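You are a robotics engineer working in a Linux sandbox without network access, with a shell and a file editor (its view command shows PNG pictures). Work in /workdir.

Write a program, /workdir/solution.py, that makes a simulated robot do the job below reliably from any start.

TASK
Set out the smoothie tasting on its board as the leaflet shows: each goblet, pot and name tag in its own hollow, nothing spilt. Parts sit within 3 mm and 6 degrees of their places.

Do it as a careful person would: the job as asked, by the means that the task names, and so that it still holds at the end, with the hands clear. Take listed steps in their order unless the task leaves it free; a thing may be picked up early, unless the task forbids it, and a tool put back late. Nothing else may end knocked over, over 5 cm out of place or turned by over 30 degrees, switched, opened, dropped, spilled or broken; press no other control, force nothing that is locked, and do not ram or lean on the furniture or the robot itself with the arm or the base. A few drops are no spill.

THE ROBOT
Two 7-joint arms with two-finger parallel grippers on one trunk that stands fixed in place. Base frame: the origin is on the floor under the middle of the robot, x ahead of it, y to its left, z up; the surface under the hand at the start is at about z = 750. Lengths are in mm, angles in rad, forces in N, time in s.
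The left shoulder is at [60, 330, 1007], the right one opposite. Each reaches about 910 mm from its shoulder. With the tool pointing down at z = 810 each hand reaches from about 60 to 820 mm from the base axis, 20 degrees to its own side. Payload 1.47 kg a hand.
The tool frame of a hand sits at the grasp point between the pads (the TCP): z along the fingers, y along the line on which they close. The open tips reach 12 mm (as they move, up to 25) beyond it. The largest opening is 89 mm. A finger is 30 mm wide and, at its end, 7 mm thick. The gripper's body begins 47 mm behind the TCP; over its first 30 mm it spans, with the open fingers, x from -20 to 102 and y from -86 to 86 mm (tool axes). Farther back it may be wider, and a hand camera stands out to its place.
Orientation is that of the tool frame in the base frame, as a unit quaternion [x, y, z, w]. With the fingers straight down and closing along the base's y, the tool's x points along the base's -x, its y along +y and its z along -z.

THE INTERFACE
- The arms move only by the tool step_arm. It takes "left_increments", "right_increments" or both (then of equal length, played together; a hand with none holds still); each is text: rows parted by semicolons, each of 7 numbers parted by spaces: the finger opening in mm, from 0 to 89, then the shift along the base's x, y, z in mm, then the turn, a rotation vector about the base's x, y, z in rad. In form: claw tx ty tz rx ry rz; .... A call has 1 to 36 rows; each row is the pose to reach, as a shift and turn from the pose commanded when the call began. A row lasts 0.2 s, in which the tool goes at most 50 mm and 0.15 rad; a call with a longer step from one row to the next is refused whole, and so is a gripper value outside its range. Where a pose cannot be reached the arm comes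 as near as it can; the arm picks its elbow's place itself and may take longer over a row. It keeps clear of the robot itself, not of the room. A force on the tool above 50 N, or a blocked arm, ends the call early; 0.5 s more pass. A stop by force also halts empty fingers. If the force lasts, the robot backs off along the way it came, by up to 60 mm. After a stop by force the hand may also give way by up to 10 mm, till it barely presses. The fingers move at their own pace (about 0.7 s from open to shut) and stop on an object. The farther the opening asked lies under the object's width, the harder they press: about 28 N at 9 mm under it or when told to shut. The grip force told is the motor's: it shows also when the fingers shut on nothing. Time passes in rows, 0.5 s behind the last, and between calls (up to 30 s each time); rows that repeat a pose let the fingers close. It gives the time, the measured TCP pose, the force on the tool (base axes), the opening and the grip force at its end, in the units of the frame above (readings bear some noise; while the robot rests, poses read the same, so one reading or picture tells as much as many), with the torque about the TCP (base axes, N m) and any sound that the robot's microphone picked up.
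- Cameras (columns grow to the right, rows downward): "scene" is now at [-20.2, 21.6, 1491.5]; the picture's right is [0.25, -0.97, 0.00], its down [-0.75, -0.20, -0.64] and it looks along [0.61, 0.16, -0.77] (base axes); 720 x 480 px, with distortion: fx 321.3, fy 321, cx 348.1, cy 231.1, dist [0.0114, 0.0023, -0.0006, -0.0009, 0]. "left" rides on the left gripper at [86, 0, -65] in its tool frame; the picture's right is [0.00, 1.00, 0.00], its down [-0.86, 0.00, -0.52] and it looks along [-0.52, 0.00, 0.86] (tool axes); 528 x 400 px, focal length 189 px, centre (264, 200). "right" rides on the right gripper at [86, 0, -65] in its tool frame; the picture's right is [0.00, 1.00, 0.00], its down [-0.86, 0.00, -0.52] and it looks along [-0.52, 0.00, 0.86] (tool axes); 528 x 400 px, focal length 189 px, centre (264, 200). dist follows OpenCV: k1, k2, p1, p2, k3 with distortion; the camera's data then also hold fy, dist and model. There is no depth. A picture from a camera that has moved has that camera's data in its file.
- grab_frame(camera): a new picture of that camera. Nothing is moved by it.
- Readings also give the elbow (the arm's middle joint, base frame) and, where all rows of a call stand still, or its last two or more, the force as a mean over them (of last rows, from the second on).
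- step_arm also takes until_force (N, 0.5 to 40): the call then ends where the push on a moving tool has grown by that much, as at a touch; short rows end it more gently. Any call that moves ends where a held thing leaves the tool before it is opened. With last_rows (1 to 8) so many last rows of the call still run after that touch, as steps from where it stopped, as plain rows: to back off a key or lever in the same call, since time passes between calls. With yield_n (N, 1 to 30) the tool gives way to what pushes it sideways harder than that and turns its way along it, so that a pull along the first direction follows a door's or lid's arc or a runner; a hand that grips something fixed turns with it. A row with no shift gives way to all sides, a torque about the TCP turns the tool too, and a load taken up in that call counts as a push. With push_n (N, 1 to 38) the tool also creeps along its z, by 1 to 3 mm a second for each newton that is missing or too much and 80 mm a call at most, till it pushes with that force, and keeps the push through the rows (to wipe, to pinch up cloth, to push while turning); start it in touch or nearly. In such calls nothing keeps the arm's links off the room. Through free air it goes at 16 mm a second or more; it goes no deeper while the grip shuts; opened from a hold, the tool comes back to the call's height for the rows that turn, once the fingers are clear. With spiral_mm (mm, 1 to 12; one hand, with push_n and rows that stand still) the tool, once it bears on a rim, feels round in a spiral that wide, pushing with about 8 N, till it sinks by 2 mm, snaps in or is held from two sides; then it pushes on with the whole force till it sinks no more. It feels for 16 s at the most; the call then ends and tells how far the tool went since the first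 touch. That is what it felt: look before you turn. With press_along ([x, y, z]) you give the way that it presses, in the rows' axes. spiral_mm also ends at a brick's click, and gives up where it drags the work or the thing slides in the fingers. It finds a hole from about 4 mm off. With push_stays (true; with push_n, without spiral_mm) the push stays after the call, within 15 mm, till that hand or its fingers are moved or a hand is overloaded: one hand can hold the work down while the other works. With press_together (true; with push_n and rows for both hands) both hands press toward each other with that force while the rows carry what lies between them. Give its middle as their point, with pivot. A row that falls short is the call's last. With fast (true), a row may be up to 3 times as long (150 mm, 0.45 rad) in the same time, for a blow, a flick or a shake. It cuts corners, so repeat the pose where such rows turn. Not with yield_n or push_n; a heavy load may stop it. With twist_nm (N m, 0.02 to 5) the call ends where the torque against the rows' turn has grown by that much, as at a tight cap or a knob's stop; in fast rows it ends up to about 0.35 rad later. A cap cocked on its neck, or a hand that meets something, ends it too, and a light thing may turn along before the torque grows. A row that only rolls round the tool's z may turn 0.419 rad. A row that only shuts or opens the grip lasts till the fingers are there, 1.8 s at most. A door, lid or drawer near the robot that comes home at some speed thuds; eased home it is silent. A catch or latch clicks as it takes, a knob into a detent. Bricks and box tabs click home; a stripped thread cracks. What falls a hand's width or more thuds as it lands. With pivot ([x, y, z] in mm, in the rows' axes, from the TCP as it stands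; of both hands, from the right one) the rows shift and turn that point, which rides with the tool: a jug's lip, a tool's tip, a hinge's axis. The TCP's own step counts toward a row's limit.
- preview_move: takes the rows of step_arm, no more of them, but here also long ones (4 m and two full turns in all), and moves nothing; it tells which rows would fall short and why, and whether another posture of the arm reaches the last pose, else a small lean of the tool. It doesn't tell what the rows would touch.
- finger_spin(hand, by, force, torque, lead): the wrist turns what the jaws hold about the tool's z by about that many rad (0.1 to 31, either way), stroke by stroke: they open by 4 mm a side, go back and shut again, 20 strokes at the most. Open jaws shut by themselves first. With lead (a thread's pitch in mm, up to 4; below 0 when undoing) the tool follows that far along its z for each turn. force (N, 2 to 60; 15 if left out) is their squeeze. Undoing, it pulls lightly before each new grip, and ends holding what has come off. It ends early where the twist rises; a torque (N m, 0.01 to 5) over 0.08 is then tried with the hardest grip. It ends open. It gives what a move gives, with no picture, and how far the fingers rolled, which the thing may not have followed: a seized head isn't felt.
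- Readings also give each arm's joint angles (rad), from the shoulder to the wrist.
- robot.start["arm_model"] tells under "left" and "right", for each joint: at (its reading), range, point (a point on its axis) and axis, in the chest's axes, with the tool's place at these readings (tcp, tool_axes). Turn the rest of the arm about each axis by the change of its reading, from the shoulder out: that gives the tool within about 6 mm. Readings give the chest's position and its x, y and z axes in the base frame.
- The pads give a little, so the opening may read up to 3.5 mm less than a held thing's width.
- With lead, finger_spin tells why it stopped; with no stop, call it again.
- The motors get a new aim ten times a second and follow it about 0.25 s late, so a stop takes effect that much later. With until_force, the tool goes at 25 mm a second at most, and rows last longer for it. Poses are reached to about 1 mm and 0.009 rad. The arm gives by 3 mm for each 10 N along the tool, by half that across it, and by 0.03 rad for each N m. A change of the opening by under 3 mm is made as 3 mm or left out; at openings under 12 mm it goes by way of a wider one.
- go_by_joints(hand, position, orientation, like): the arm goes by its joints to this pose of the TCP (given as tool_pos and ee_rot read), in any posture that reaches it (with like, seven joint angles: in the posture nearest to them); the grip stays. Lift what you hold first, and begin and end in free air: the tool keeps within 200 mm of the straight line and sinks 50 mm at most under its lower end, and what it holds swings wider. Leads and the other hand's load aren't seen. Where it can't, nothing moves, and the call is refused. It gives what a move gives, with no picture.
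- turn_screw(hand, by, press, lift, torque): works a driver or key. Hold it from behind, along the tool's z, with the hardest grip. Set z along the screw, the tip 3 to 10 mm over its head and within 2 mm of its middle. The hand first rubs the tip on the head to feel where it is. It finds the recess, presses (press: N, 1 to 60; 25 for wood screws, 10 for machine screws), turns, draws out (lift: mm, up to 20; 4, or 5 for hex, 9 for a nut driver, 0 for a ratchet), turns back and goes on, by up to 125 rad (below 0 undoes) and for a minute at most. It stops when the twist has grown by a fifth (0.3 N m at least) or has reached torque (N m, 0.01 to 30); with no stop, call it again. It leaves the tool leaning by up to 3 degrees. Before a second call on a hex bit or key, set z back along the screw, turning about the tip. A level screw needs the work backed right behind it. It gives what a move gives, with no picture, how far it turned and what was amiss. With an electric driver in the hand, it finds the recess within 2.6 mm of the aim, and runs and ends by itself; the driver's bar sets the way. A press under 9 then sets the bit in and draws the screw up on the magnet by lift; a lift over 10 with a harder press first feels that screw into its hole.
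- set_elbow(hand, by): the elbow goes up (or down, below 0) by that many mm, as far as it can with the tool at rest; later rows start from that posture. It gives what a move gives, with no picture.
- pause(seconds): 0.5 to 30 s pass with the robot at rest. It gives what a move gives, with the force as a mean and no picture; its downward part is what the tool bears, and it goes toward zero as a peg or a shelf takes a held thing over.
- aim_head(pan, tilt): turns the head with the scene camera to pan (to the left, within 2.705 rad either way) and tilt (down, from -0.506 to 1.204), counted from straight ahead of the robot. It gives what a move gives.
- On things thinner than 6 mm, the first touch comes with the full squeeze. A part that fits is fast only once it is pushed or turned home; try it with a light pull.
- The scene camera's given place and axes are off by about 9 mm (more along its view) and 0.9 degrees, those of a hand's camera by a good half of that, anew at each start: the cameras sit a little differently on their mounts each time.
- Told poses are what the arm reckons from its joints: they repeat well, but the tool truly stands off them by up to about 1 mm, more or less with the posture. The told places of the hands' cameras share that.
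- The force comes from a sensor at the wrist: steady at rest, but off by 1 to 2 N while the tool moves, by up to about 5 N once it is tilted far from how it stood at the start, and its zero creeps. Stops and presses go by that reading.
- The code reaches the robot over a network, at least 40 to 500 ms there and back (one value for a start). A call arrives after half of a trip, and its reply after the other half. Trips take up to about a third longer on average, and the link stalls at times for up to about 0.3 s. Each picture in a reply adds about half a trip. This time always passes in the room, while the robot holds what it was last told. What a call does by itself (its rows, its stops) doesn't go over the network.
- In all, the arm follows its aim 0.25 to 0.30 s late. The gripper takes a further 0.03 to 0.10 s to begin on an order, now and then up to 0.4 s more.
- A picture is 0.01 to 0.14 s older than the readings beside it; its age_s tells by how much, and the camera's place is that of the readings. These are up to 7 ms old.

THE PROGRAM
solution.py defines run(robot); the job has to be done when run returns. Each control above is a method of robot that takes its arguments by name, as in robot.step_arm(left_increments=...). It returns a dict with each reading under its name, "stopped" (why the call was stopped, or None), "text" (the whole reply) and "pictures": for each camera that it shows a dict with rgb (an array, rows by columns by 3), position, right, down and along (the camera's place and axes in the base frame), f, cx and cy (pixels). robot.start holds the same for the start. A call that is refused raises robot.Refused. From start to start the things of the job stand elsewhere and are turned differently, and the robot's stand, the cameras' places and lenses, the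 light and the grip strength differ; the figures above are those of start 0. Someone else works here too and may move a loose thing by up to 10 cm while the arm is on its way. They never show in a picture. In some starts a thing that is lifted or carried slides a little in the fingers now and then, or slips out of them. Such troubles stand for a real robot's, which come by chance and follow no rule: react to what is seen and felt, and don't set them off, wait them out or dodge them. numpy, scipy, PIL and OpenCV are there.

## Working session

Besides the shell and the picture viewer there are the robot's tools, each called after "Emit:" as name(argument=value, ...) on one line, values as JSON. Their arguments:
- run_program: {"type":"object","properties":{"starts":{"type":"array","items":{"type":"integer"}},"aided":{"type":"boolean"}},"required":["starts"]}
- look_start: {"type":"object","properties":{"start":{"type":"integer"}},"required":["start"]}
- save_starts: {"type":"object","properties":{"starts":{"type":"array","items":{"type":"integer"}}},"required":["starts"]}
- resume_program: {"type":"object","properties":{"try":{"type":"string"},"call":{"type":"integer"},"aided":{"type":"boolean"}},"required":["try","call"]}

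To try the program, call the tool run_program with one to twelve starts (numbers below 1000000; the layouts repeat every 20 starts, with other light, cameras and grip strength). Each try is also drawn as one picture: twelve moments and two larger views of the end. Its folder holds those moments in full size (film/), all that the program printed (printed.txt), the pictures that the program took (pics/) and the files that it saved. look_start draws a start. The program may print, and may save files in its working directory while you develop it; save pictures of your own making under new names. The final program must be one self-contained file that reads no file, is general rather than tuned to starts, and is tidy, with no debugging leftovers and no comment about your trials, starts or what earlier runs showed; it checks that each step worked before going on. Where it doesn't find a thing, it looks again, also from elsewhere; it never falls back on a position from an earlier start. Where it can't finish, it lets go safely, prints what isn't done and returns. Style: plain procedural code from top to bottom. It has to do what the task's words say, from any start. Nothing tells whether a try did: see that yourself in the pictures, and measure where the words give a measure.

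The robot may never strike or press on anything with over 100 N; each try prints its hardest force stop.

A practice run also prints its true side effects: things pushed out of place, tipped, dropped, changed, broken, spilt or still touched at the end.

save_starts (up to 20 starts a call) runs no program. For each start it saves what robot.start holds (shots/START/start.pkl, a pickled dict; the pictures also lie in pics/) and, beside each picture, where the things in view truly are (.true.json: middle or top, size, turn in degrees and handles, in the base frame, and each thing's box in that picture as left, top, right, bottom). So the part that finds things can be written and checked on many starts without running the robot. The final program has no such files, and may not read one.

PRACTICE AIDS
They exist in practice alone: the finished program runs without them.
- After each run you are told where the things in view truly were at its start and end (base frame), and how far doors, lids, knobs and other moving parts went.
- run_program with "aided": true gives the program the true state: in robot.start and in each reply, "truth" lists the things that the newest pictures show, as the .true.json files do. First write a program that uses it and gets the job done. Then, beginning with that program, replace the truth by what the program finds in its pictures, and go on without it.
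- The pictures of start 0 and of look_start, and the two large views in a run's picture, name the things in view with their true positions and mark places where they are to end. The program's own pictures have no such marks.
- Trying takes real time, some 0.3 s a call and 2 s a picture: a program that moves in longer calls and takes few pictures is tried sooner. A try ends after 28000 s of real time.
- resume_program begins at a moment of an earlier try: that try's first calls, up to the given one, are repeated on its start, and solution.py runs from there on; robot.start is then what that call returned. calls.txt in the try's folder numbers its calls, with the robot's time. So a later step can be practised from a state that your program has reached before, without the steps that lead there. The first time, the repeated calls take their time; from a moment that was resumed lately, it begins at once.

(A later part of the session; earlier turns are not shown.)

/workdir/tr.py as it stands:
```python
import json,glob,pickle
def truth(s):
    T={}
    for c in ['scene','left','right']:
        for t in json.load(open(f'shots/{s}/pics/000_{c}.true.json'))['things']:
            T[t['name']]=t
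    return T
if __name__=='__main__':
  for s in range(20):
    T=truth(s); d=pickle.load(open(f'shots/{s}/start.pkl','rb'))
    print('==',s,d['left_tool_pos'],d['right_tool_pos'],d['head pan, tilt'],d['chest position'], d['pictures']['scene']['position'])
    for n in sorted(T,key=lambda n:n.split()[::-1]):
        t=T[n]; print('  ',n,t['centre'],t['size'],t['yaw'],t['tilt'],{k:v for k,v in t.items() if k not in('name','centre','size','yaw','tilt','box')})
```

View /workdir/pics/a.png

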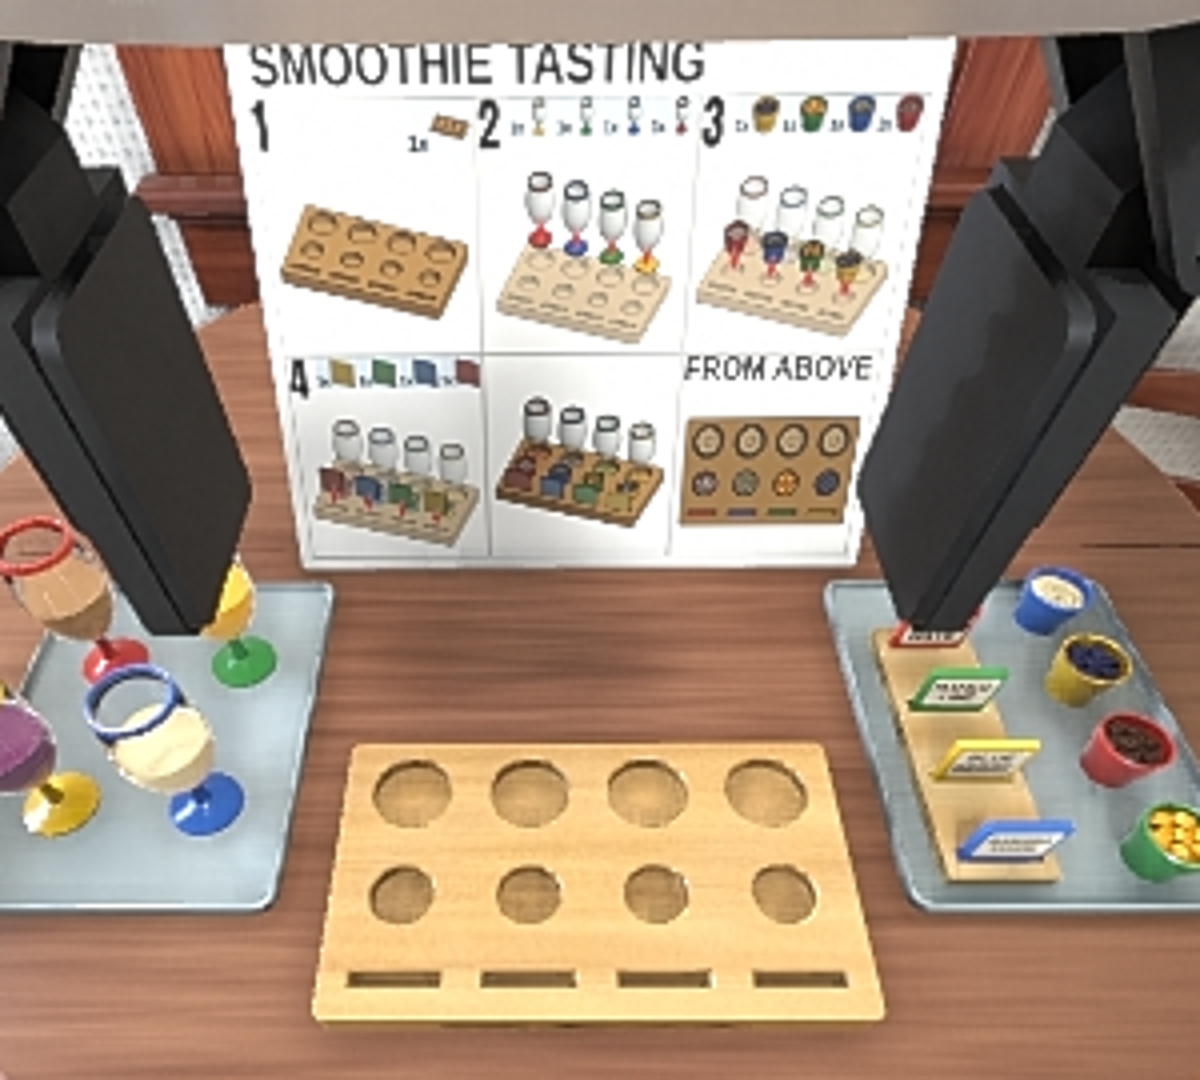

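```bash
cd /workdir; cat > cam.py <<'E'
import numpy as np, cv2, pickle
def proj(c,P):
    P=np.asarray(P,float)-c['position']
    x=P@np.array(c['right']);y=P@np.array(c['down']);z=P@np.array(c['along'])
    x=x/z;y=y/z
    if c.get('dist') is not None:
        k1,k2,p1,p2,k3=c['dist']; r2=x*x+y*y; k=1+k1*r2+k2*r2**2+k3*r2**3
        x,y=x*k+2*p1*x*y+p2*(r2+2*x*x),y*k+p1*(r2+2*y*y)+2*p2*x*y
    return np.stack([c['f']*x+c['cx'],c.get('fy',c['f'])*y+c['cy']],-1)
def warp(c,o,u,v,w,h):
    g=np.asarray(o)+np.arange(w)[None,:,None]*np.asarray(u)+np.arange(h)[:,None,None]*np.asarray(v)
    p=proj(c,g).astype(np.float32)
    return cv2.remap(c['rgb'],p[...,0],p[...,1],cv2.INTER_CUBIC)
E
python3 -c "
from tr import *; from cam import *
from PIL import Image
ims=[]
for s in range(20):
    T=truth(s); d=pickle.load(open(f'shots/{s}/start.pkl','rb'))
    r=np.array(T['mango pot']['centre'][:2])+[346,328]
    sl=np.array([193,0,265.]);sl/=np.linalg.norm(sl)
    ims.append(warp(d['pictures']['left'],[r[0]+96,r[1]+220,1015],[0,-1.15,0],-sl*1.15,380,290))
Image.fromarray(np.vstack([np.hstack(ims[i:i+4]) for i in range(0,20,4)])).save('pics/a.png')
"
```

```text
(no output)
```

View /workdir/pics/a.png

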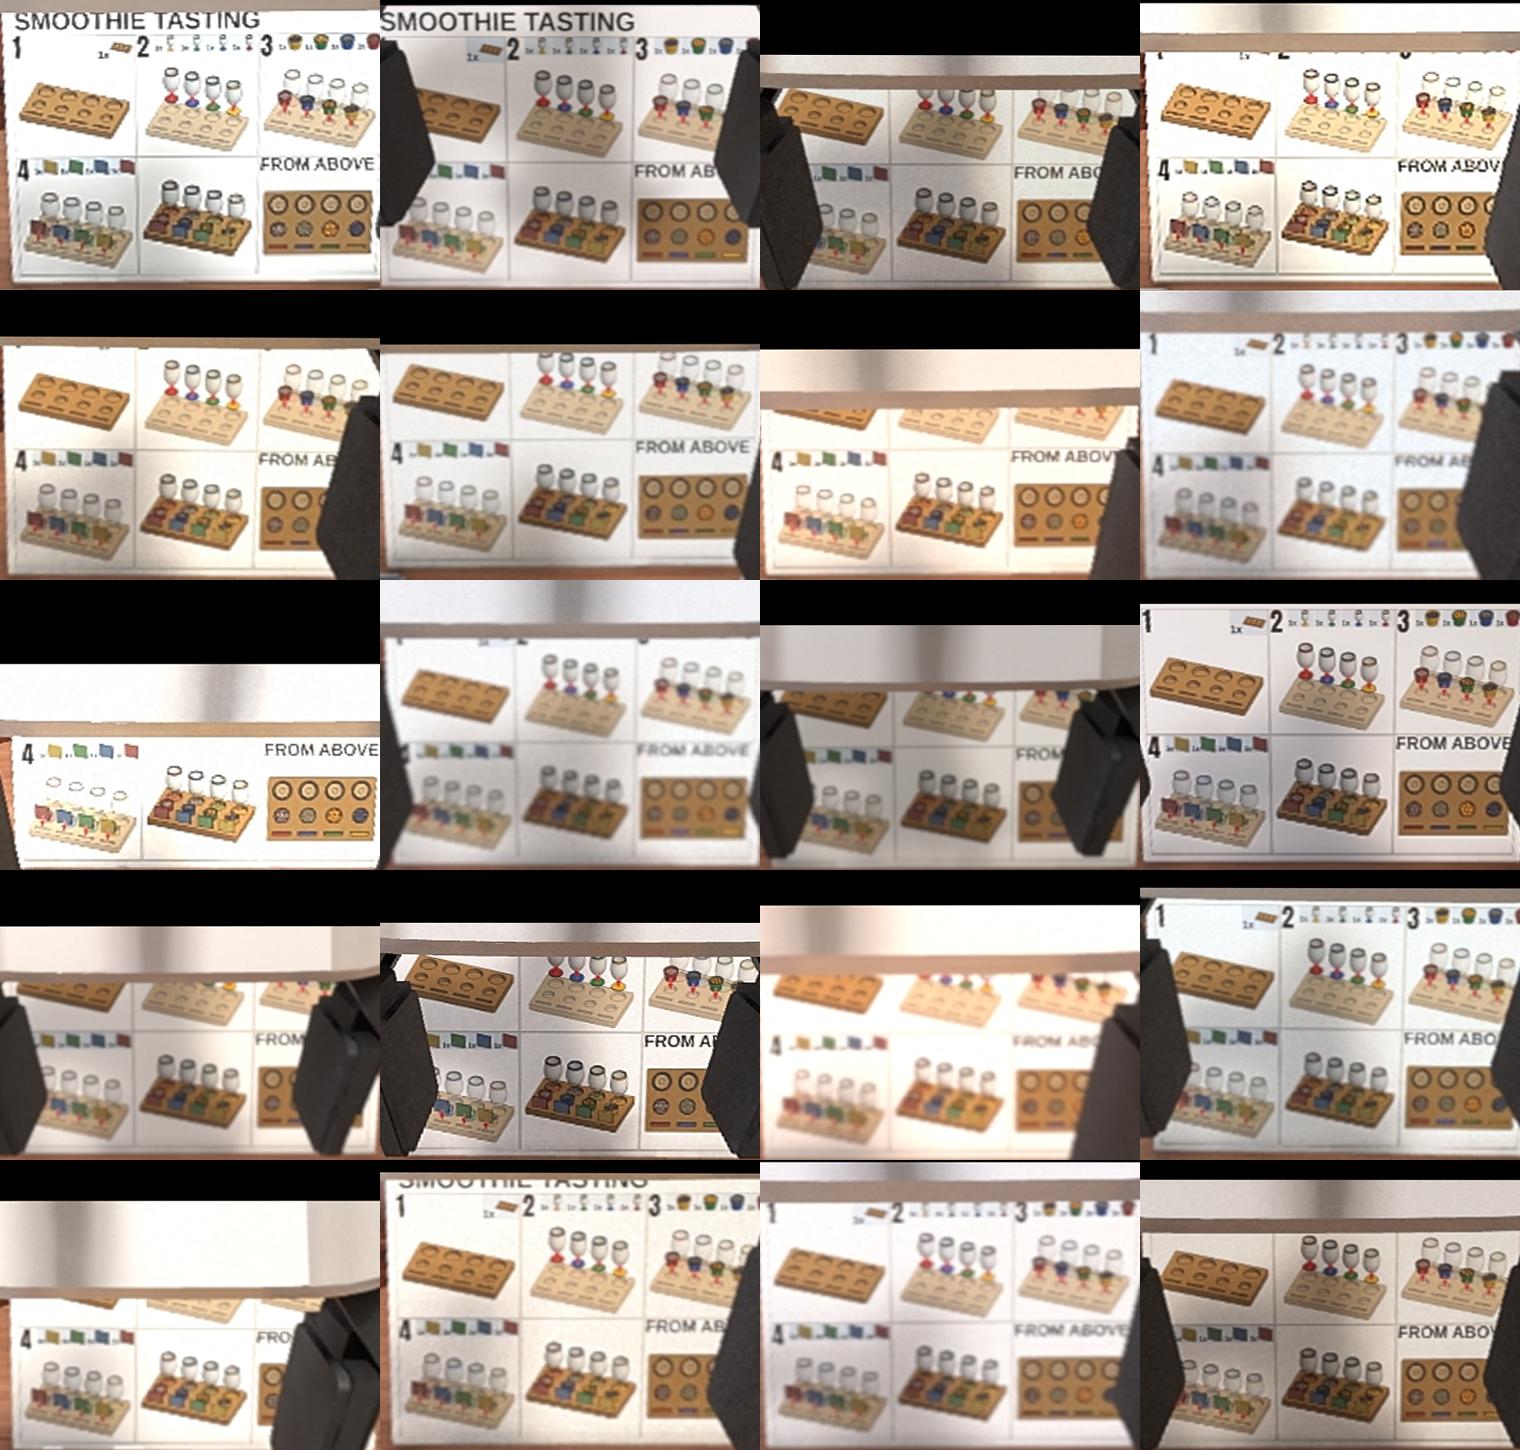

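```bash
cd /workdir; cat > mot.py <<'E'
import numpy as np, pickle, time
from scipy.spatial.transform import Rotation as Rot
DOWN=Rot.from_quat([0,1,0,0])
S={}
def ori(yaw=0,lean=0,roll=0):
    return Rot.from_euler('z',yaw,degrees=True)*Rot.from_euler('x',roll,degrees=True)*Rot.from_euler('y',-lean,degrees=True)*DOWN
def pose(h): return np.array(S['r'][h+'_tool_pos']),Rot.from_quat(S['r'][h+'_ee_rot'])
def rows_to(h,p,R,w,step=40,astep=0.12):
    p0,R0=pose(h); d=np.array(p)-p0; a=(R*R0.inv()).as_rotvec()
    n=int(max(1,np.ceil(np.linalg.norm(d)/step),np.ceil(np.linalg.norm(a)/astep)))
    return ';'.join(' '.join('%.4f'%v for v in [w,*(d*t),*(a*t)]) for t in list(np.arange(1,n+1)/n)+[1])
def move(robot,h,p,R,w=89,step=40,**k):
    S['r']=robot.step_arm(**{h+'_increments':rows_to(h,p,R,w,step)},**k)
    p1,R1=pose(h)
    print('move',h,np.round(p,1),'err',np.round(p1-p,1),np.round((R1*R.inv()).as_rotvec(degrees=True),2),S['r']['stopped'],list(S['r']['pictures']),S['r']['clock'],S['r'][h+'_force'],S['r'][h+'_width'],S['r'][h+'_joint angles'])
    return S['r']
LOG=[]
def shot(robot,h,tag=''):
    r=robot.grab_frame(camera=h)
    LOG.append(dict(tag=tag,hand=h,pic=r['pictures'][h],reply={k:v for k,v in r.items() if k!='pictures'},last={k:v for k,v in S['r'].items() if k!='pictures'}))
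    return r
def dump(): pickle.dump(LOG,open('log.pkl','wb'))
E
cat mot.py > solution.py; cat >> solution.py <<'E'
def run(robot):
    S['r']=robot.start
    print(robot.start['truth'])
    print([m for m in dir(robot) if not m.startswith('_')])
    bx,by=396,119
    r=move(robot,'left',[bx+20,by,950],ori()); print(r['text']); print(r.keys())
    r=shot(robot,'left'); print(r['text']); print(r.keys())
    move(robot,'left',[bx+20,by,850],ori()); shot(robot,'left')
    move(robot,'left',[bx+40,by,830],ori()); shot(robot,'left')
    move(robot,'left',[bx+20,by,870],ori(0,-25)); shot(robot,'left')
    move(robot,'left',[bx+180,by,900],ori(0,25)); shot(robot,'left')
    move(robot,'left',[bx+20,by,950],ori()); 
    move(robot,'left',[449,354,950],ori()); shot(robot,'left')
    move(robot,'left',[449,354,890],ori()); shot(robot,'left')
    move(robot,'left',[350,400,850],ori(0,30)); shot(robot,'left')
    move(robot,'left',[350,400,1000],ori()); 
    move(robot,'right',[480,-170,900],ori()); shot(robot,'right')
    move(robot,'right',[410,-209,830],ori()); shot(robot,'right')
    move(robot,'right',[408,-116,830],ori()); shot(robot,'right')
    move(robot,'right',[408,-116,830],ori(0,20)); shot(robot,'right')
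    shot(robot,'scene')
    dump()
E
```

```text
(no output)
```

Emit:
run_program(starts=[2], aided=true)

```text
start 2: the program ran to its end; ended at 27 s after 27 calls; force stops 0; side effects: none; picture: runs/003_start2/film.png
truly, at the start (base frame, mm): tasting board middle [396.0, 119.0, 761.0], turned -90.0 degrees; red-stemmed goblet middle [564.0, 444.0, 806.0], turned -90.0 degrees; date pot middle [474.0, -209.0, 769.0], turned -90.0 degrees; date name tag middle [570.0, -116.0, 776.0], turned -90.0 degrees; blue-stemmed goblet middle [449.0, 354.0, 806.0], turned -90.0 degrees; sesame pot middle [602.0, -209.0, 769.0], turned -90.0 degrees; sesame name tag middle [408.0, -116.0, 776.0], turned -90.0 degrees; green-stemmed goblet middle [564.0, 354.0, 806.0], turned -90.0 degrees; mango pot middle [410.0, -209.0, 769.0], turned -90.0 degrees; mango name tag middle [516.0, -116.0, 776.0], turned -90.0 degrees; yellow-stemmed goblet middle [449.0, 444.0, 806.0], turned -90.0 degrees; berry pot middle [538.0, -209.0, 769.0], turned -90.0 degrees; berry name tag middle [462.0, -116.0, 776.0], turned -90.0 degrees; garnish tray middle [506.0, -161.0, 757.0], turned -90.0 degrees; smoothie tasting leaflet middle [756.0, 119.0, 883.0], turned -90.0 degrees; goblet tray middle [506.0, 399.0, 756.0], turned -90.0 degrees
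truly, at the end (base frame, mm): tasting board middle [396.0, 119.0, 761.0], turned -90.0 degrees; red-stemmed goblet middle [564.0, 444.0, 806.0], turned -90.0 degrees; date pot middle [474.0, -209.0, 769.0], turned -90.0 degrees; date name tag middle [570.0, -116.0, 776.0], turned -90.0 degrees; blue-stemmed goblet middle [449.0, 354.0, 806.0], turned -90.0 degrees; sesame pot middle [602.0, -209.0, 769.0], turned -90.0 degrees; sesame name tag middle [408.0, -116.0, 776.0], turned -90.0 degrees; green-stemmed goblet middle [564.0, 354.0, 806.0], turned -90.0 degrees; mango pot middle [410.0, -209.0, 769.0], turned -90.0 degrees; mango name tag middle [516.0, -116.0, 776.0], turned -90.0 degrees; yellow-stemmed goblet middle [449.0, 444.0, 806.0], turned -90.0 degrees; berry pot middle [538.0, -209.0, 769.0], turned -90.0 degrees; berry name tag middle [462.0, -116.0, 776.0], turned -90.0 degrees; garnish tray middle [506.0, -161.0, 757.0], turned -90.0 degrees; goblet tray middle [506.0, 399.0, 756.0], turned -90.0 degrees; smoothie tasting leaflet middle [756.0, 119.0, 883.0], turned -90.0 degrees
ad pan, tilt: [0.195, 0.948]
dict_keys(['stopped', 'text', 'clock', 'left_tool_pos', 'left_ee_rot', 'left_force', 'left_torque', 'left_width', 'left_grip_force', 'left_joint angles', 'left_elbow', 'right_tool_pos', 'right_ee_rot', 'right_force', 'right_torque', 'right_width', 'right_grip_force', 'right_joint angles', 'right_elbow', "left joints allow a turn about the tool's z of", 'chest position', 'chest axes', 'head pan, tilt', 'truth', 'pictures'])
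taken
dict_keys(['stopped', 'text', 'taken', 'truth', 'pictures'])
move left [416 119 850] err [ 0.  -0.3 -0.5] [ 0.11  0.   -0.11] None [] 3.0 [0.1, -0.3, 0.4] 88.8 [0.48, -0.002, 0.056, 2.414, -0.002, 0.731, -2.606]
move left [436 119 830] err [1.  0.9 0.5] [0. 0. 0.] None [] 4.3 [-0.2, -0.5, 0.0] 88.8 [0.464, 0.093, 0.045, 2.367, -0.007, 0.684, -2.627]
move left [416 119 870] err [-1.  -0.3  0.4] [-0.17 -0.04  0.27] None [] 6.3 [-0.6, -0.2, 0.4] 88.8 [0.393, 0.239, 0.049, 2.012, 0.182, 1.292, -2.782]
move left [576 119 900] err [ 0.2  0.  -1.2] [-0.05 -0.07  0.22] None [] 9.0 [1.1, 0.4, 0.0] 88.8 [0.459, 0.162, -0.049, 2.197, -0.422, 0.412, -2.37]
move left [416 119 950] err [-0.4  0.3  0.9] [ 0.11  0.   -0.34] None [] 11.2 [0.3, 0.4, 0.3] 88.8 [0.487, -0.166, 0.045, 2.269, 0.007, 1.04, -2.618]
move left [449 354 950] err [ 0.3 -0.9 -0.3] [-0.11  0.11  0.  ] None [] 13.2 [-0.1, -0.3, 0.1] 88.8 [0.524, -0.288, -0.546, 2.344, -0.169, 1.052, -3.061]
move left [449 354 890] err [0.1 0.8 0. ] [0.   0.23 0.  ] None [] 14.8 [-0.3, -0.1, -0.1] 88.8 [0.654, -0.206, -0.707, 2.445, -0.176, 0.866, -3.067]
move left [350 400 850] err [-0.1 -0.3  0.4] [ 0.05 -0.27  0.25] None [] 16.9 [0.7, 0.4, 0.1] 88.8 [0.073, -0.742, -0.855, 3.149, -1.059, 0.216, -2.875]
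move left [ 350  400 1000] err [ 0.2 -0.4 -0.7] [-0.23  0.   -0.23] None [] 19.1 [0.0, 0.0, 0.1] 88.8 [0.641, -0.827, -0.661, 2.47, -0.473, 1.401, -2.904]
move right [ 480 -170  900] err [-0.3 -0.4  0.2] [-0.11  0.11 -0.11] None [] 21.0 [0.3, -0.1, -0.1] 88.8 [2.026, -0.428, -1.569, 2.201, -0.515, 1.007, -2.389]
move right [ 410 -209  830] err [-0.2  0.9 -0.1] [ 0.    0.   -0.11] None [] 22.8 [0.4, 0.1, 0.3] 88.8 [1.716, -0.45, -1.405, 2.546, -0.651, 0.789, -2.32]
move right [ 408 -116  830] err [0.5 0.  0.2] [0.   0.   0.11] None [] 24.6 [0.8, -0.2, 0.3] 88.8 [2.213, -0.347, -1.667, 2.424, -0.518, 0.754, -2.208]
move right [ 408 -116  830] err [-0.4  0.2 -0.6] [ 0.09 -0.04  0.13] None [] 26.3 [0.4, 1.2, 0.5] 88.8 [1.735, -0.169, -1.199, 2.634, -0.935, 0.41, -1.787]
```

```bash
cd /workdir; ls runs/003_start2 runs/003_start2/*/; head -c 9000 runs/003_start2/printed.txt | cut -c1-900; cat runs/003_start2/calls.txt | cut -c1-200 | head -8
cat > mont.py <<'E'
import sys,numpy as np,cv2
def mont(ims,out,cols=3,s=1):
    h=max(i.shape[0] for i in ims);w=max(i.shape[1] for i in ims)
    rows=-(-len(ims)//cols); M=np.zeros((rows*h,cols*w,3),np.uint8)
    for k,i in enumerate(ims): M[k//cols*h:k//cols*h+i.shape[0],k%cols*w:k%cols*w+i.shape[1]]=i
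    if s!=1: M=cv2.resize(M,None,fx=s,fy=s,interpolation=cv2.INTER_CUBIC if s>1 else cv2.INTER_AREA)
    cv2.imwrite(out,M[...,::-1])
E
python3 -c "
import pickle;from mont import *
L=pickle.load(open('runs/003_start2/log.pkl','rb'))
mont([l['pic']['rgb'][::-1,::-1] for l in L[:12]],'pics/a.png')
"
```

```text
runs/003_start2:
calls.txt
film
film.png
log.pkl
pics
printed.txt
solution.py

runs/003_start2/film/:
00_0s.png
01_6s.png
02_6s.png
03_13s.png
04_13s.png
05_19s.png
06_19s.png
07_25s.png
08_25s.png
09_27s.png
10_27s.png
11_27s.png

runs/003_start2/pics/:
000_left.json
000_left.png
000_right.json
000_right.png
000_scene.json
000_scene.png
002_left.json
002_left.png
004_left.json
004_left.png
006_left.json
006_left.png
009_left.json
009_left.png
011_left.json
011_left.png
015_left.json
015_left.png
017_left.json
017_left.png
019_left.json
019_left.png
023_right.json
023_right.png
025_right.json
025_right.png
028_right.json
028_right.png
030_right.json
030_right.png
031_scene.json
031_scene.png
[{'name': 'tasting board', 'centre': [396.0, 119.0, 761.0], 'size': [290.0, 170.0, 23.0], 'yaw': -90.0, 'tilt': 0, 'foot_top_z': [750.0, 773.0]}, {'name': 'red-stemmed goblet', 'centre': [564.0, 444.0, 806.0], 'size': [51.0, 51.0, 105.0], 'yaw': -90.0, 'tilt': 0, 'foot_top_z': [754.0, 859.0]}, {'name': 'date pot', 'centre': [474.0, -209.0, 769.0], 'size': [42.0, 42.0, 30.0], 'yaw': -90.0, 'tilt': 0, 'foot_top_z': [754.0, 784.0]}, {'name': 'date name tag', 'centre': [570.0, -116.0, 776.0], 'size': [46.0, 6.0, 44.0], 'yaw': -90.0, 'tilt': 0, 'foot_top_z': [754.0, 798.0]}, {'name': 'blue-stemmed goblet', 'centre': [449.0, 354.0, 806.0], 'size': [51.0, 51.0, 105.0], 'yaw': -90.0, 'tilt': 0, 'foot_top_z': [754.0, 859.0]}, {'name': 'sesame pot', 'centre': [602.0, -209.0, 769.0], 'size':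 [42.0, 42.0, 30.0], 'yaw': -90.0, 'tilt': 0, 'foot_top_z': [754.0, 784.0]}, {'name': 'sesame name tag', 'cen
['Refused', 'start']
move left [416 119 950] err [-0.5  0.   0.2] [ 0.    0.   -0.11] None [] 1.2 [0.1, -0.1, 0.2] 88.8 [0.482, -0.168, 0.052, 2.272, 0.009, 1.037, -2.615]
clock: 1.2
left_tool_pos: [415.5, 119.0, 950.2]
left_ee_rot: [0.001, 1.0, 0.0, 0.0]
left_force: [0.1, -0.1, 0.2]
left_torque: [0.01, 0.01, 0.0]
left_width: 88.8
left_grip_force: 0.1
left_joint angles: [0.482, -0.168, 0.052, 2.272, 0.009, 1.037, -2.615]
left_elbow: [61.0, 325.9, 1305.0]
right_tool_pos: [459.2, -276.6, 1018.4]
right_ee_rot: [0.0, 1.0, 0.0, 0.0]
right_force: [0.2, 0.0, 0.2]
right_torque: [0.0, 0.02, 0.0]
right_width: 88.8
right_grip_force: 0.1
right_joint angles: [1.485, -0.661, -1.059, 2.119, -0.572, 1.415, -2.51]
right_elbow: [92.1, -492.9, 1253.9]
left joints allow a turn about the tool's z of: [0.349, -5.76]
chest position: [0.0, 0.2, 1007.0]
chest axes: [[1.0, 0.0, 0.0], [0.0, 1.0, 0.0], [0.0, 0.0, 1.0]]
head pan, tilt: [0.195, 0.948]
dict_keys(['stopped', 'text', 'clock', 'left_tool_pos', 'left_ee_rot', 'left_force', 'left_torque', 'left_width', 'left_grip_force', 'left_joint angles', 'left_elbow', 'right_tool_pos', 'right_ee_rot', 'right_force', 'right_torque', 'right_width', 'right_grip_force', 'right_joint angles', 'right_elbow', "left joints allow a turn about the tool's z of", 'chest position', 'chest axes', 'head pan, tilt', 'truth', 'pictures'])
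taken
dict_keys(['stopped', 'text', 'taken', 'truth', 'pictures'])
move left [416 119 850] err [ 0.  -0.3 -0.5] [ 0.11  0.   -0.11] None [] 3.0 [0.1, -0.3, 0.4] 88.8 [0.48, -0.002, 0.056, 2.414, -0.002, 0.731, -2.606]
move left [436 119 830] err [1.  0.9 0.5] [0. 0. 0.] None [] 4.3 [-0.2, -0.5, 0.0] 88.8 [0.464, 0.093, 0.045, 2.367, -0.007, 0.684, -2.627]
move left [416 119 870] err [-1.  -0.3  0.4] [-0.17 -0.04  0.27] None [] 6.3 [-0.6, -0.2, 0.4] 88.8 [0.393, 0.239, 0.049, 2.012, 0.182, 1.292, -2.782]
move left [576 119 900] err [ 0.2  0.  -1.2] [-0.05 -0.07  0.22] None [] 9.0 [1.1, 0.4, 0.0] 88.8 [0.459, 0.162, -0.049, 2.197, -0.422, 0.412, -2.37]
move left [416 119 950] err [-0.4  0.3  0.9] [ 0.11  0.   -0.34] None [] 11.2 [0.3, 0.4, 0.3] 88.8 [0.487, -0.166, 0.045, 2.269, 0.007, 1.04, -2.618]
move left [449 354 950] err [ 0.3 -0.9 -0.3] [-0.11  0.11  0.  ] None [] 13.2 [-0.1, -0.3, 0.1] 88.8 [0.524, -0.288, -0.546, 2.344, -0.169, 1.052, -3.061]
move left [449 354 890] err [0.1 0.8 0. ] [0.   0.23 0.  ] None [] 14.8 [-0.3, -0.1, -0.1] 88.8 [0.654, -0.206, -0.707, 2.445, -0.176, 0.866, -3.067]
move left [350 400 850] err [-0.1 -0.3  0.4] [ 0.05 -0.27  0.25] None [] 16.9 [0.7, 0.4, 0.1] 88.8 [0.073, -0.742, -0.855, 3.149, -1.059, 0.216, -2.875]
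move left [ 350  400 1000] err [ 0.2 -0.4 -0.7] [-0.23  0.   -0.23] None [] 19.1 [0.0, 0.0, 0.1] 88.8 [0.641, -0.827, -0.661, 2.47, -0.473, 1.401, -2.904]
move right [ 480 -170  900] err [-0.3 -0.4  0.2] [-0.11  0.11 -0.11] None [] 21.0 [0.3, -0.1, -0.1] 88.8 [2.026, -0.428, -1.569, 2.201, -0.515, 1.007, -2.389]
move right [ 410 -209  830] err [-0.2  0.9 -0.1] [ 0.    0.   -0.11] None [] 22.8 [0.4, 0.1, 0.3] 88.8 [1.716, -0.45, -1.405, 2.546, -0.651, 0.789, -2.32]
move right [ 408 -116  830] err [0.5 0.  0.2] [0.   0.   0.11] None [] 24.6 [0.8, -0.2, 0.3] 88.8 [2.213, -0.347, -1.667, 2.424, -0.518, 0.754, -2.208]
move right [ 408 -116  830] err [-0.4  0.2 -0.6] [ 0.09 -0.04  0.13] None [] 26.3 [0.4, 1.2, 0.5] 88.8 [1.735, -0.169, -1.199, 2.634, -0.935, 0.41, -1.787]
1 1.2 s step_arm
2 1.4 s grab_frame
3 3.0 s step_arm
4 3.1 s grab_frame
5 4.3 s step_arm
6 4.5 s grab_frame
7 6.3 s step_arm
8 6.4 s grab_frame
```

View /workdir/pics/a.png

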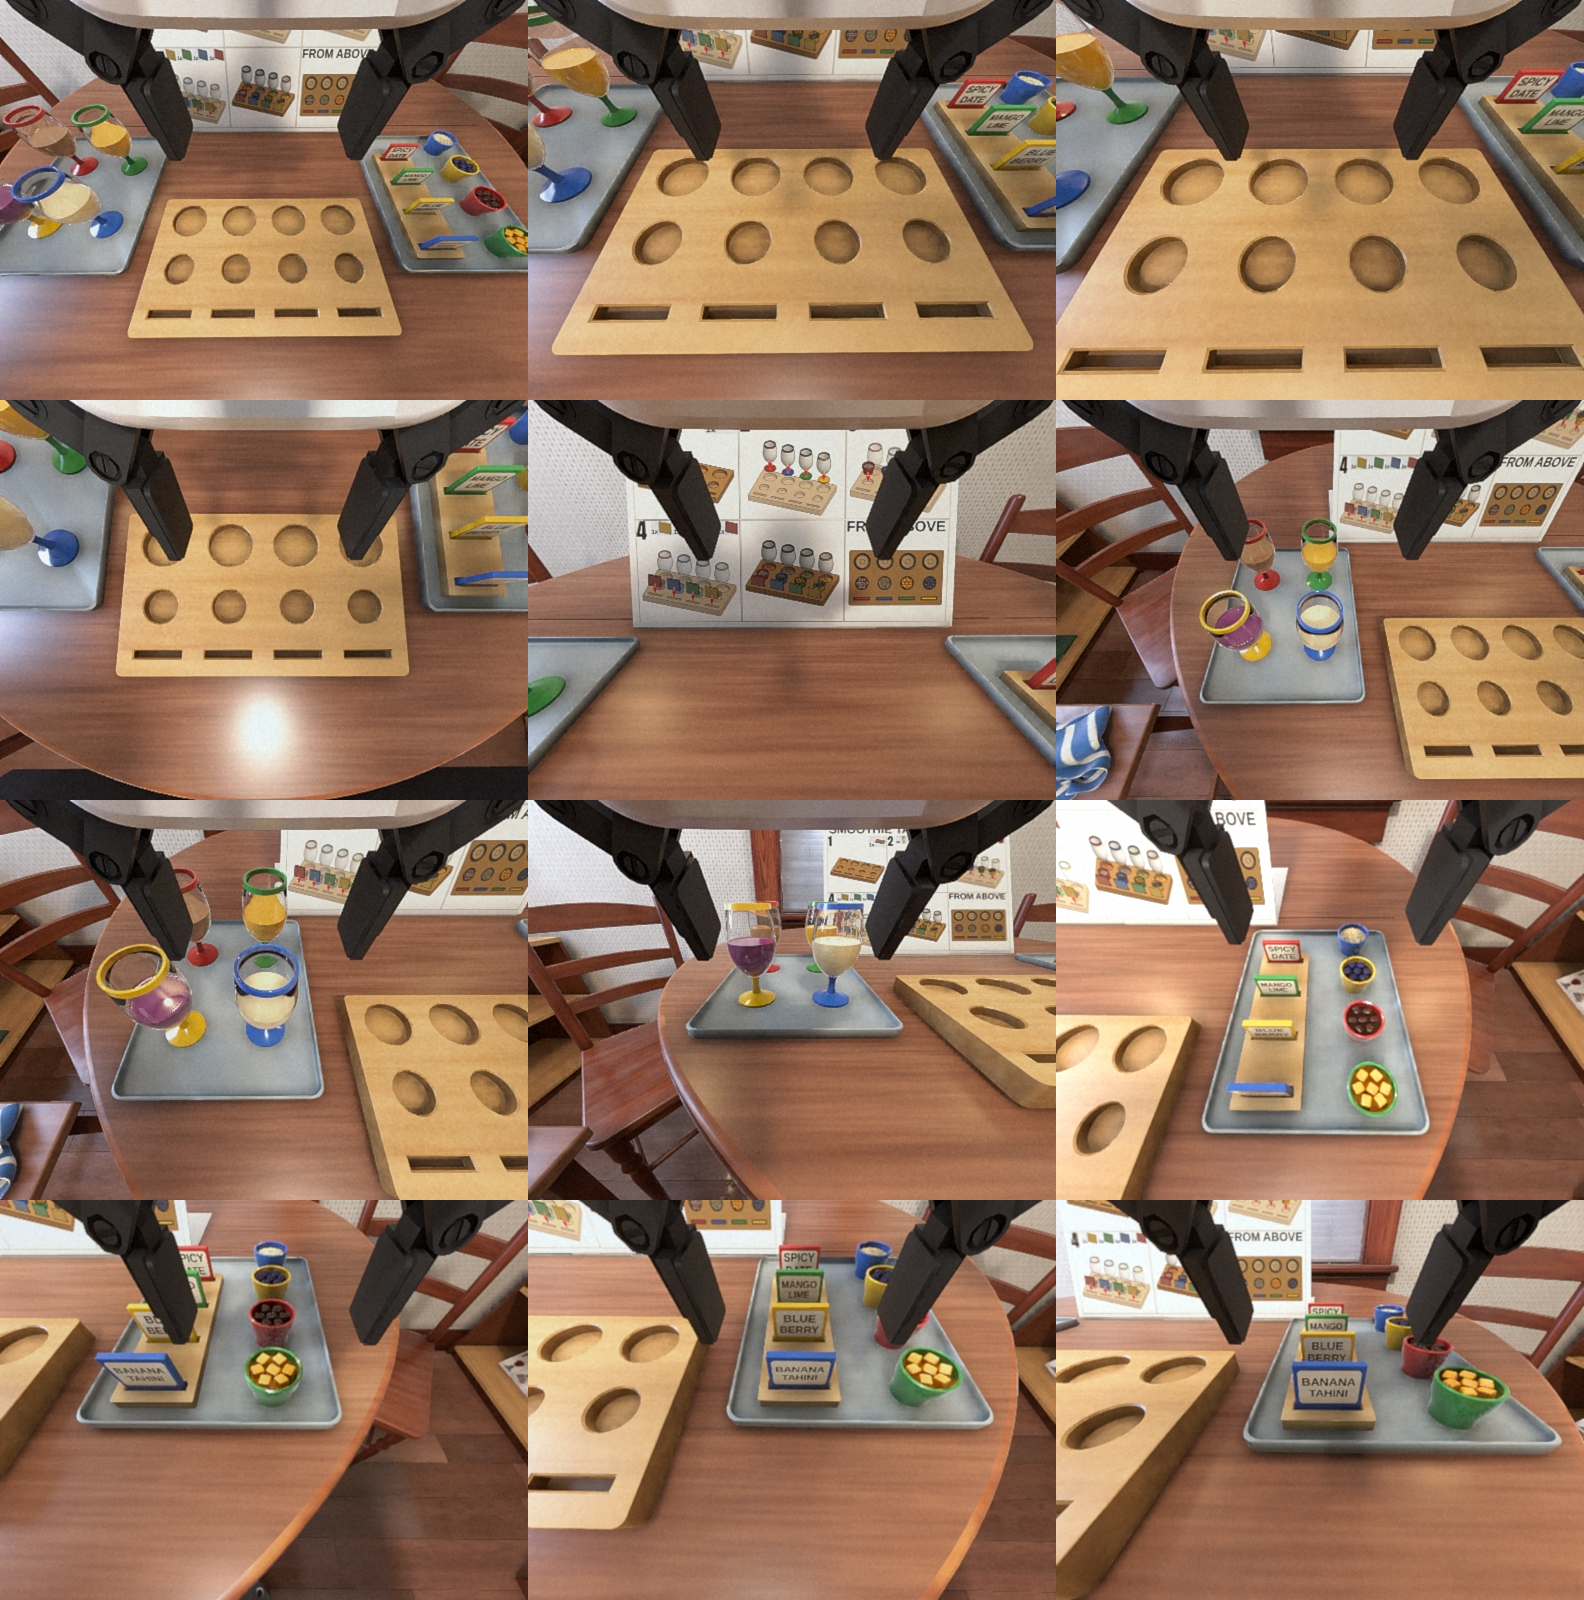

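View /workdir/runs/003_start2/film.png

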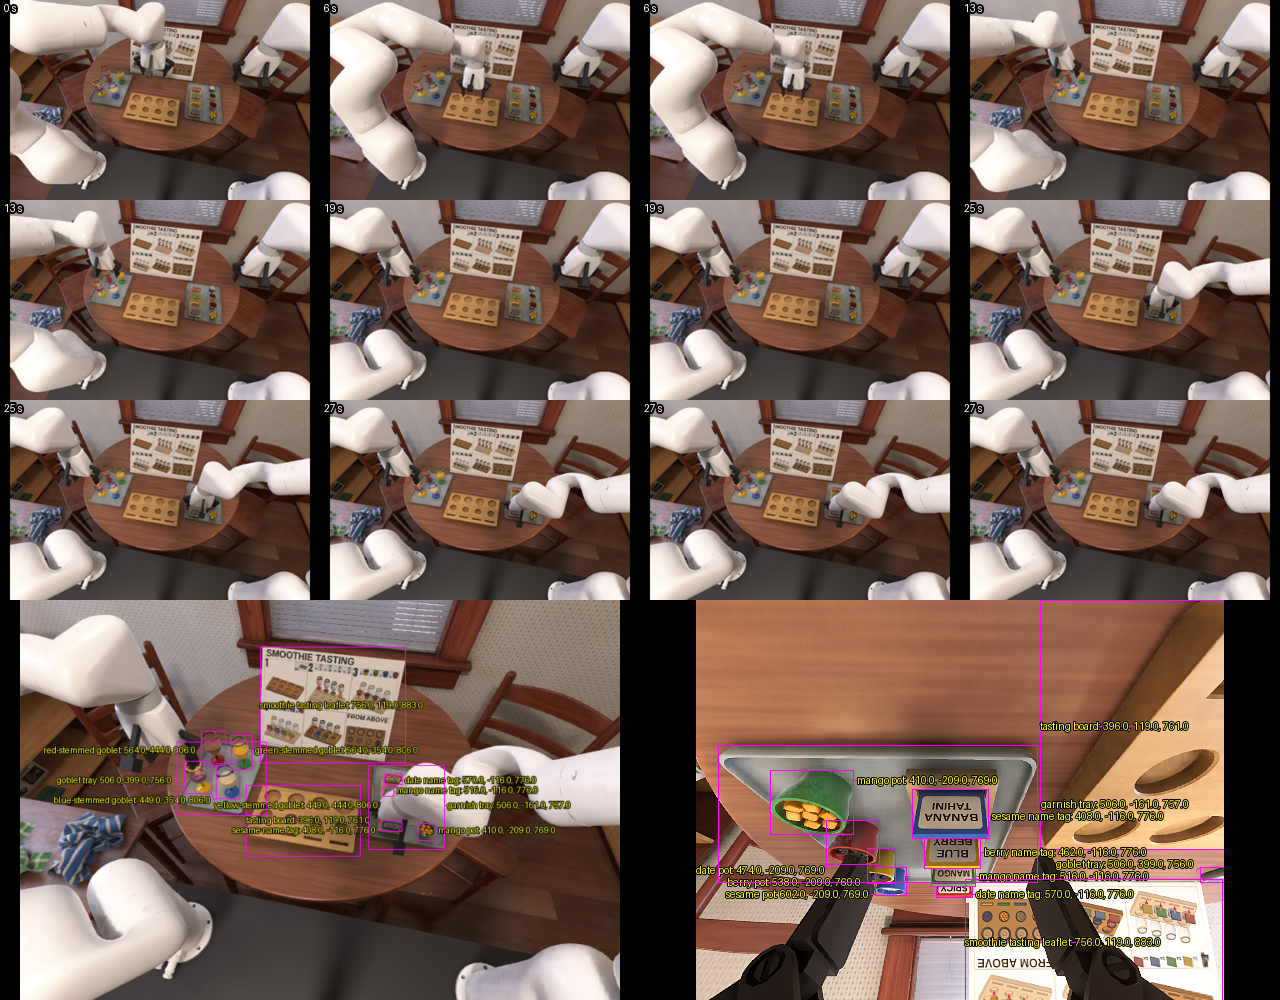

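```bash
cd /workdir; python3 -c "
import pickle;from mont import *
L=pickle.load(open('runs/003_start2/log.pkl','rb'))
I=[l['pic']['rgb'][::-1,::-1] for l in L]
def z(i,x,y,w,h): return cv2.resize(I[i][y:y+h,x:x+w],(800,600),interpolation=cv2.INTER_CUBIC)
mont([z(4,90,20,340,255),z(7,170,80,200,150),z(11,200,100,260,195),z(2,100,200,266,200)],'pics/a.png',2)
print(L[0]['reply']['taken'], L[0]['pic'].keys())
"
```

```text
 dict_keys(['position', 'right', 'down', 'along', 'f', 'cx', 'cy', 'age_s', 'rgb'])
```

View /workdir/pics/a.png

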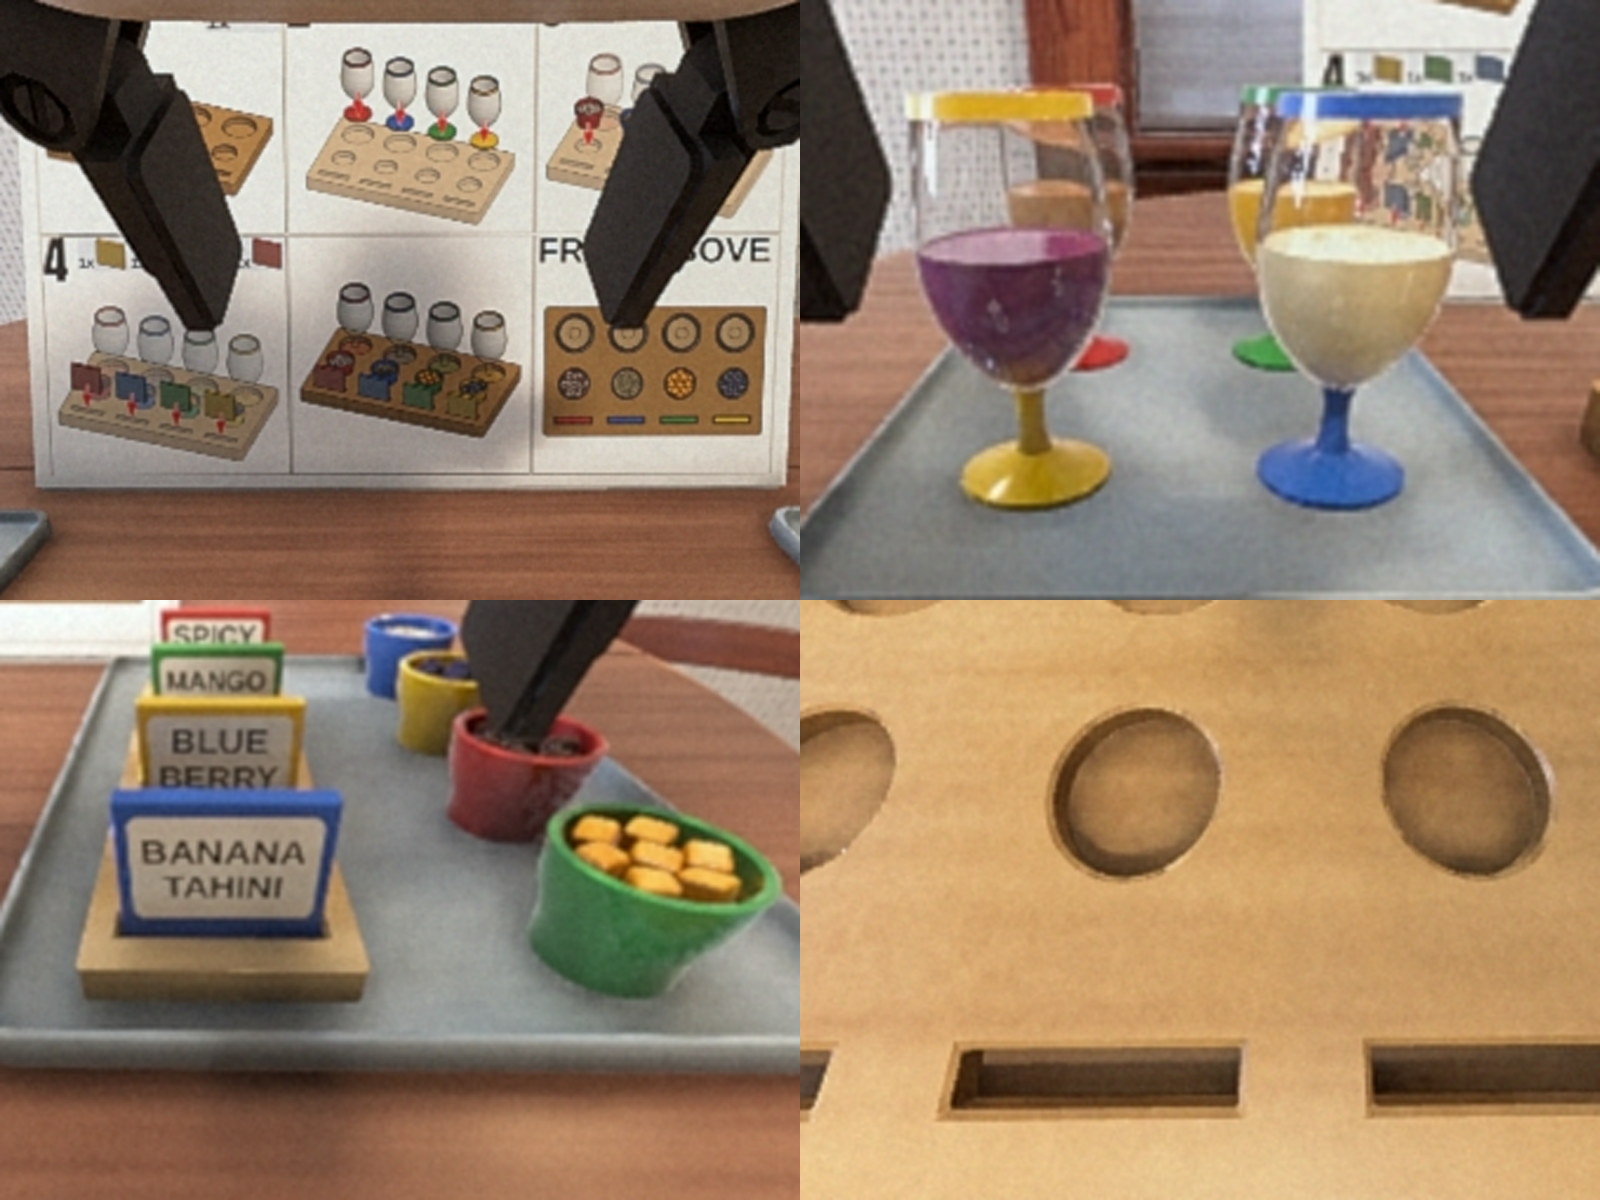

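```bash
cd /workdir; python3 -c "
import pickle;from mont import *;from cam import *
L=pickle.load(open('runs/003_start2/log.pkl','rb'))
ims=[]
for i in (1,3):
    im=warp(L[i]['pic'],[396+100,119+160,773],[0,-.2,0],[-.2,0,0],1600,1000).copy()
    for x in range(0,1600,50): cv2.line(im,(x,0),(x,14),(0,0,0)); cv2.line(im,(x,495),(x,505),(0,0,0))
    for y in range(0,1000,50): cv2.line(im,(0,y),(14,y),(0,0,0)); cv2.line(im,(795,y),(805,y),(0,0,0))
    ims.append(im)
mont(ims,'pics/a.png',1,0.9)
from scipy.spatial.transform import Rotation as Rot
for l in L[:-1]:
    h=l['hand'];c=l['pic'];R=Rot.from_quat(l['last'][h+'_ee_rot']).as_matrix()
    print(h,np.round(R.T@(c['position']-l['last'][h+'_tool_pos']),2),np.round(R.T@c['right'],4),np.round(R.T@c['along'],4),c['f'],c['cx'],c['cy'],c['age_s'])
"
```

```text
left [ 86.9   -0.27 -64.8 ] [ 0.0018  1.     -0.0023] [-0.5167  0.0028  0.8562] 188.8 264.0 200.0 0.121
left [ 8.67e+01 -4.00e-02 -6.53e+01] [ 1.6e-03  1.0e+00 -3.0e-04] [-0.516   0.001   0.8566] 188.8 264.0 200.0 0.114
left [ 86.9  -0.4 -64.7] [ 2.e-04  1.e+00 -2.e-03] [-0.5163  0.0018  0.8564] 188.8 264.0 200.0 0.103
left [ 86.51  -0.74 -64.52] [ 0.0021  1.     -0.0011] [-0.5149  0.002   0.8572] 188.8 264.0 200.0 0.115
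left [ 86.35  -0.21 -65.34] [-0.0014  1.     -0.0028] [-0.5163  0.0016  0.8564] 188.8 264.0 200.0 0.115
left [ 8.663e+01 -3.000e-02 -6.513e+01] [ 0.0011  1.     -0.0031] [-0.5161  0.0031  0.8566] 188.8 264.0 200.0 0.101
left [ 86.66  -0.2  -64.95] [ 9.0e-04  1.0e+00 -1.4e-03] [-0.5172  0.0017  0.8558] 188.8 264.0 200.0 0.113
left [ 86.21  -0.22 -65.37] [-2.e-04  1.e+00  1.e-04] [-5.144e-01 -2.000e-04  8.575e-01] 188.8 264.0 200.0 0.098
right [ 86.33   0.4  -64.13] [ 0.0018  1.     -0.0032] [-0.5174  0.0037  0.8558] 188.8 264.0 200.0 0.096
right [ 86.     0.43 -64.3 ] [ 0.0013  1.     -0.0016] [-0.516   0.0021  0.8566] 188.8 264.0 200.0 0.109
right [ 86.6    0.17 -64.4 ] [6.5e-03 1.0e+00 2.0e-04] [-0.5158  0.0033  0.8567] 188.8 264.0 200.0 0.124
right [ 86.15   0.39 -64.1 ] [-2.0e-04  1.0e+00 -1.5e-03] [-0.5165  0.0012  0.8564] 188.8 264.0 200.0 0.116
```

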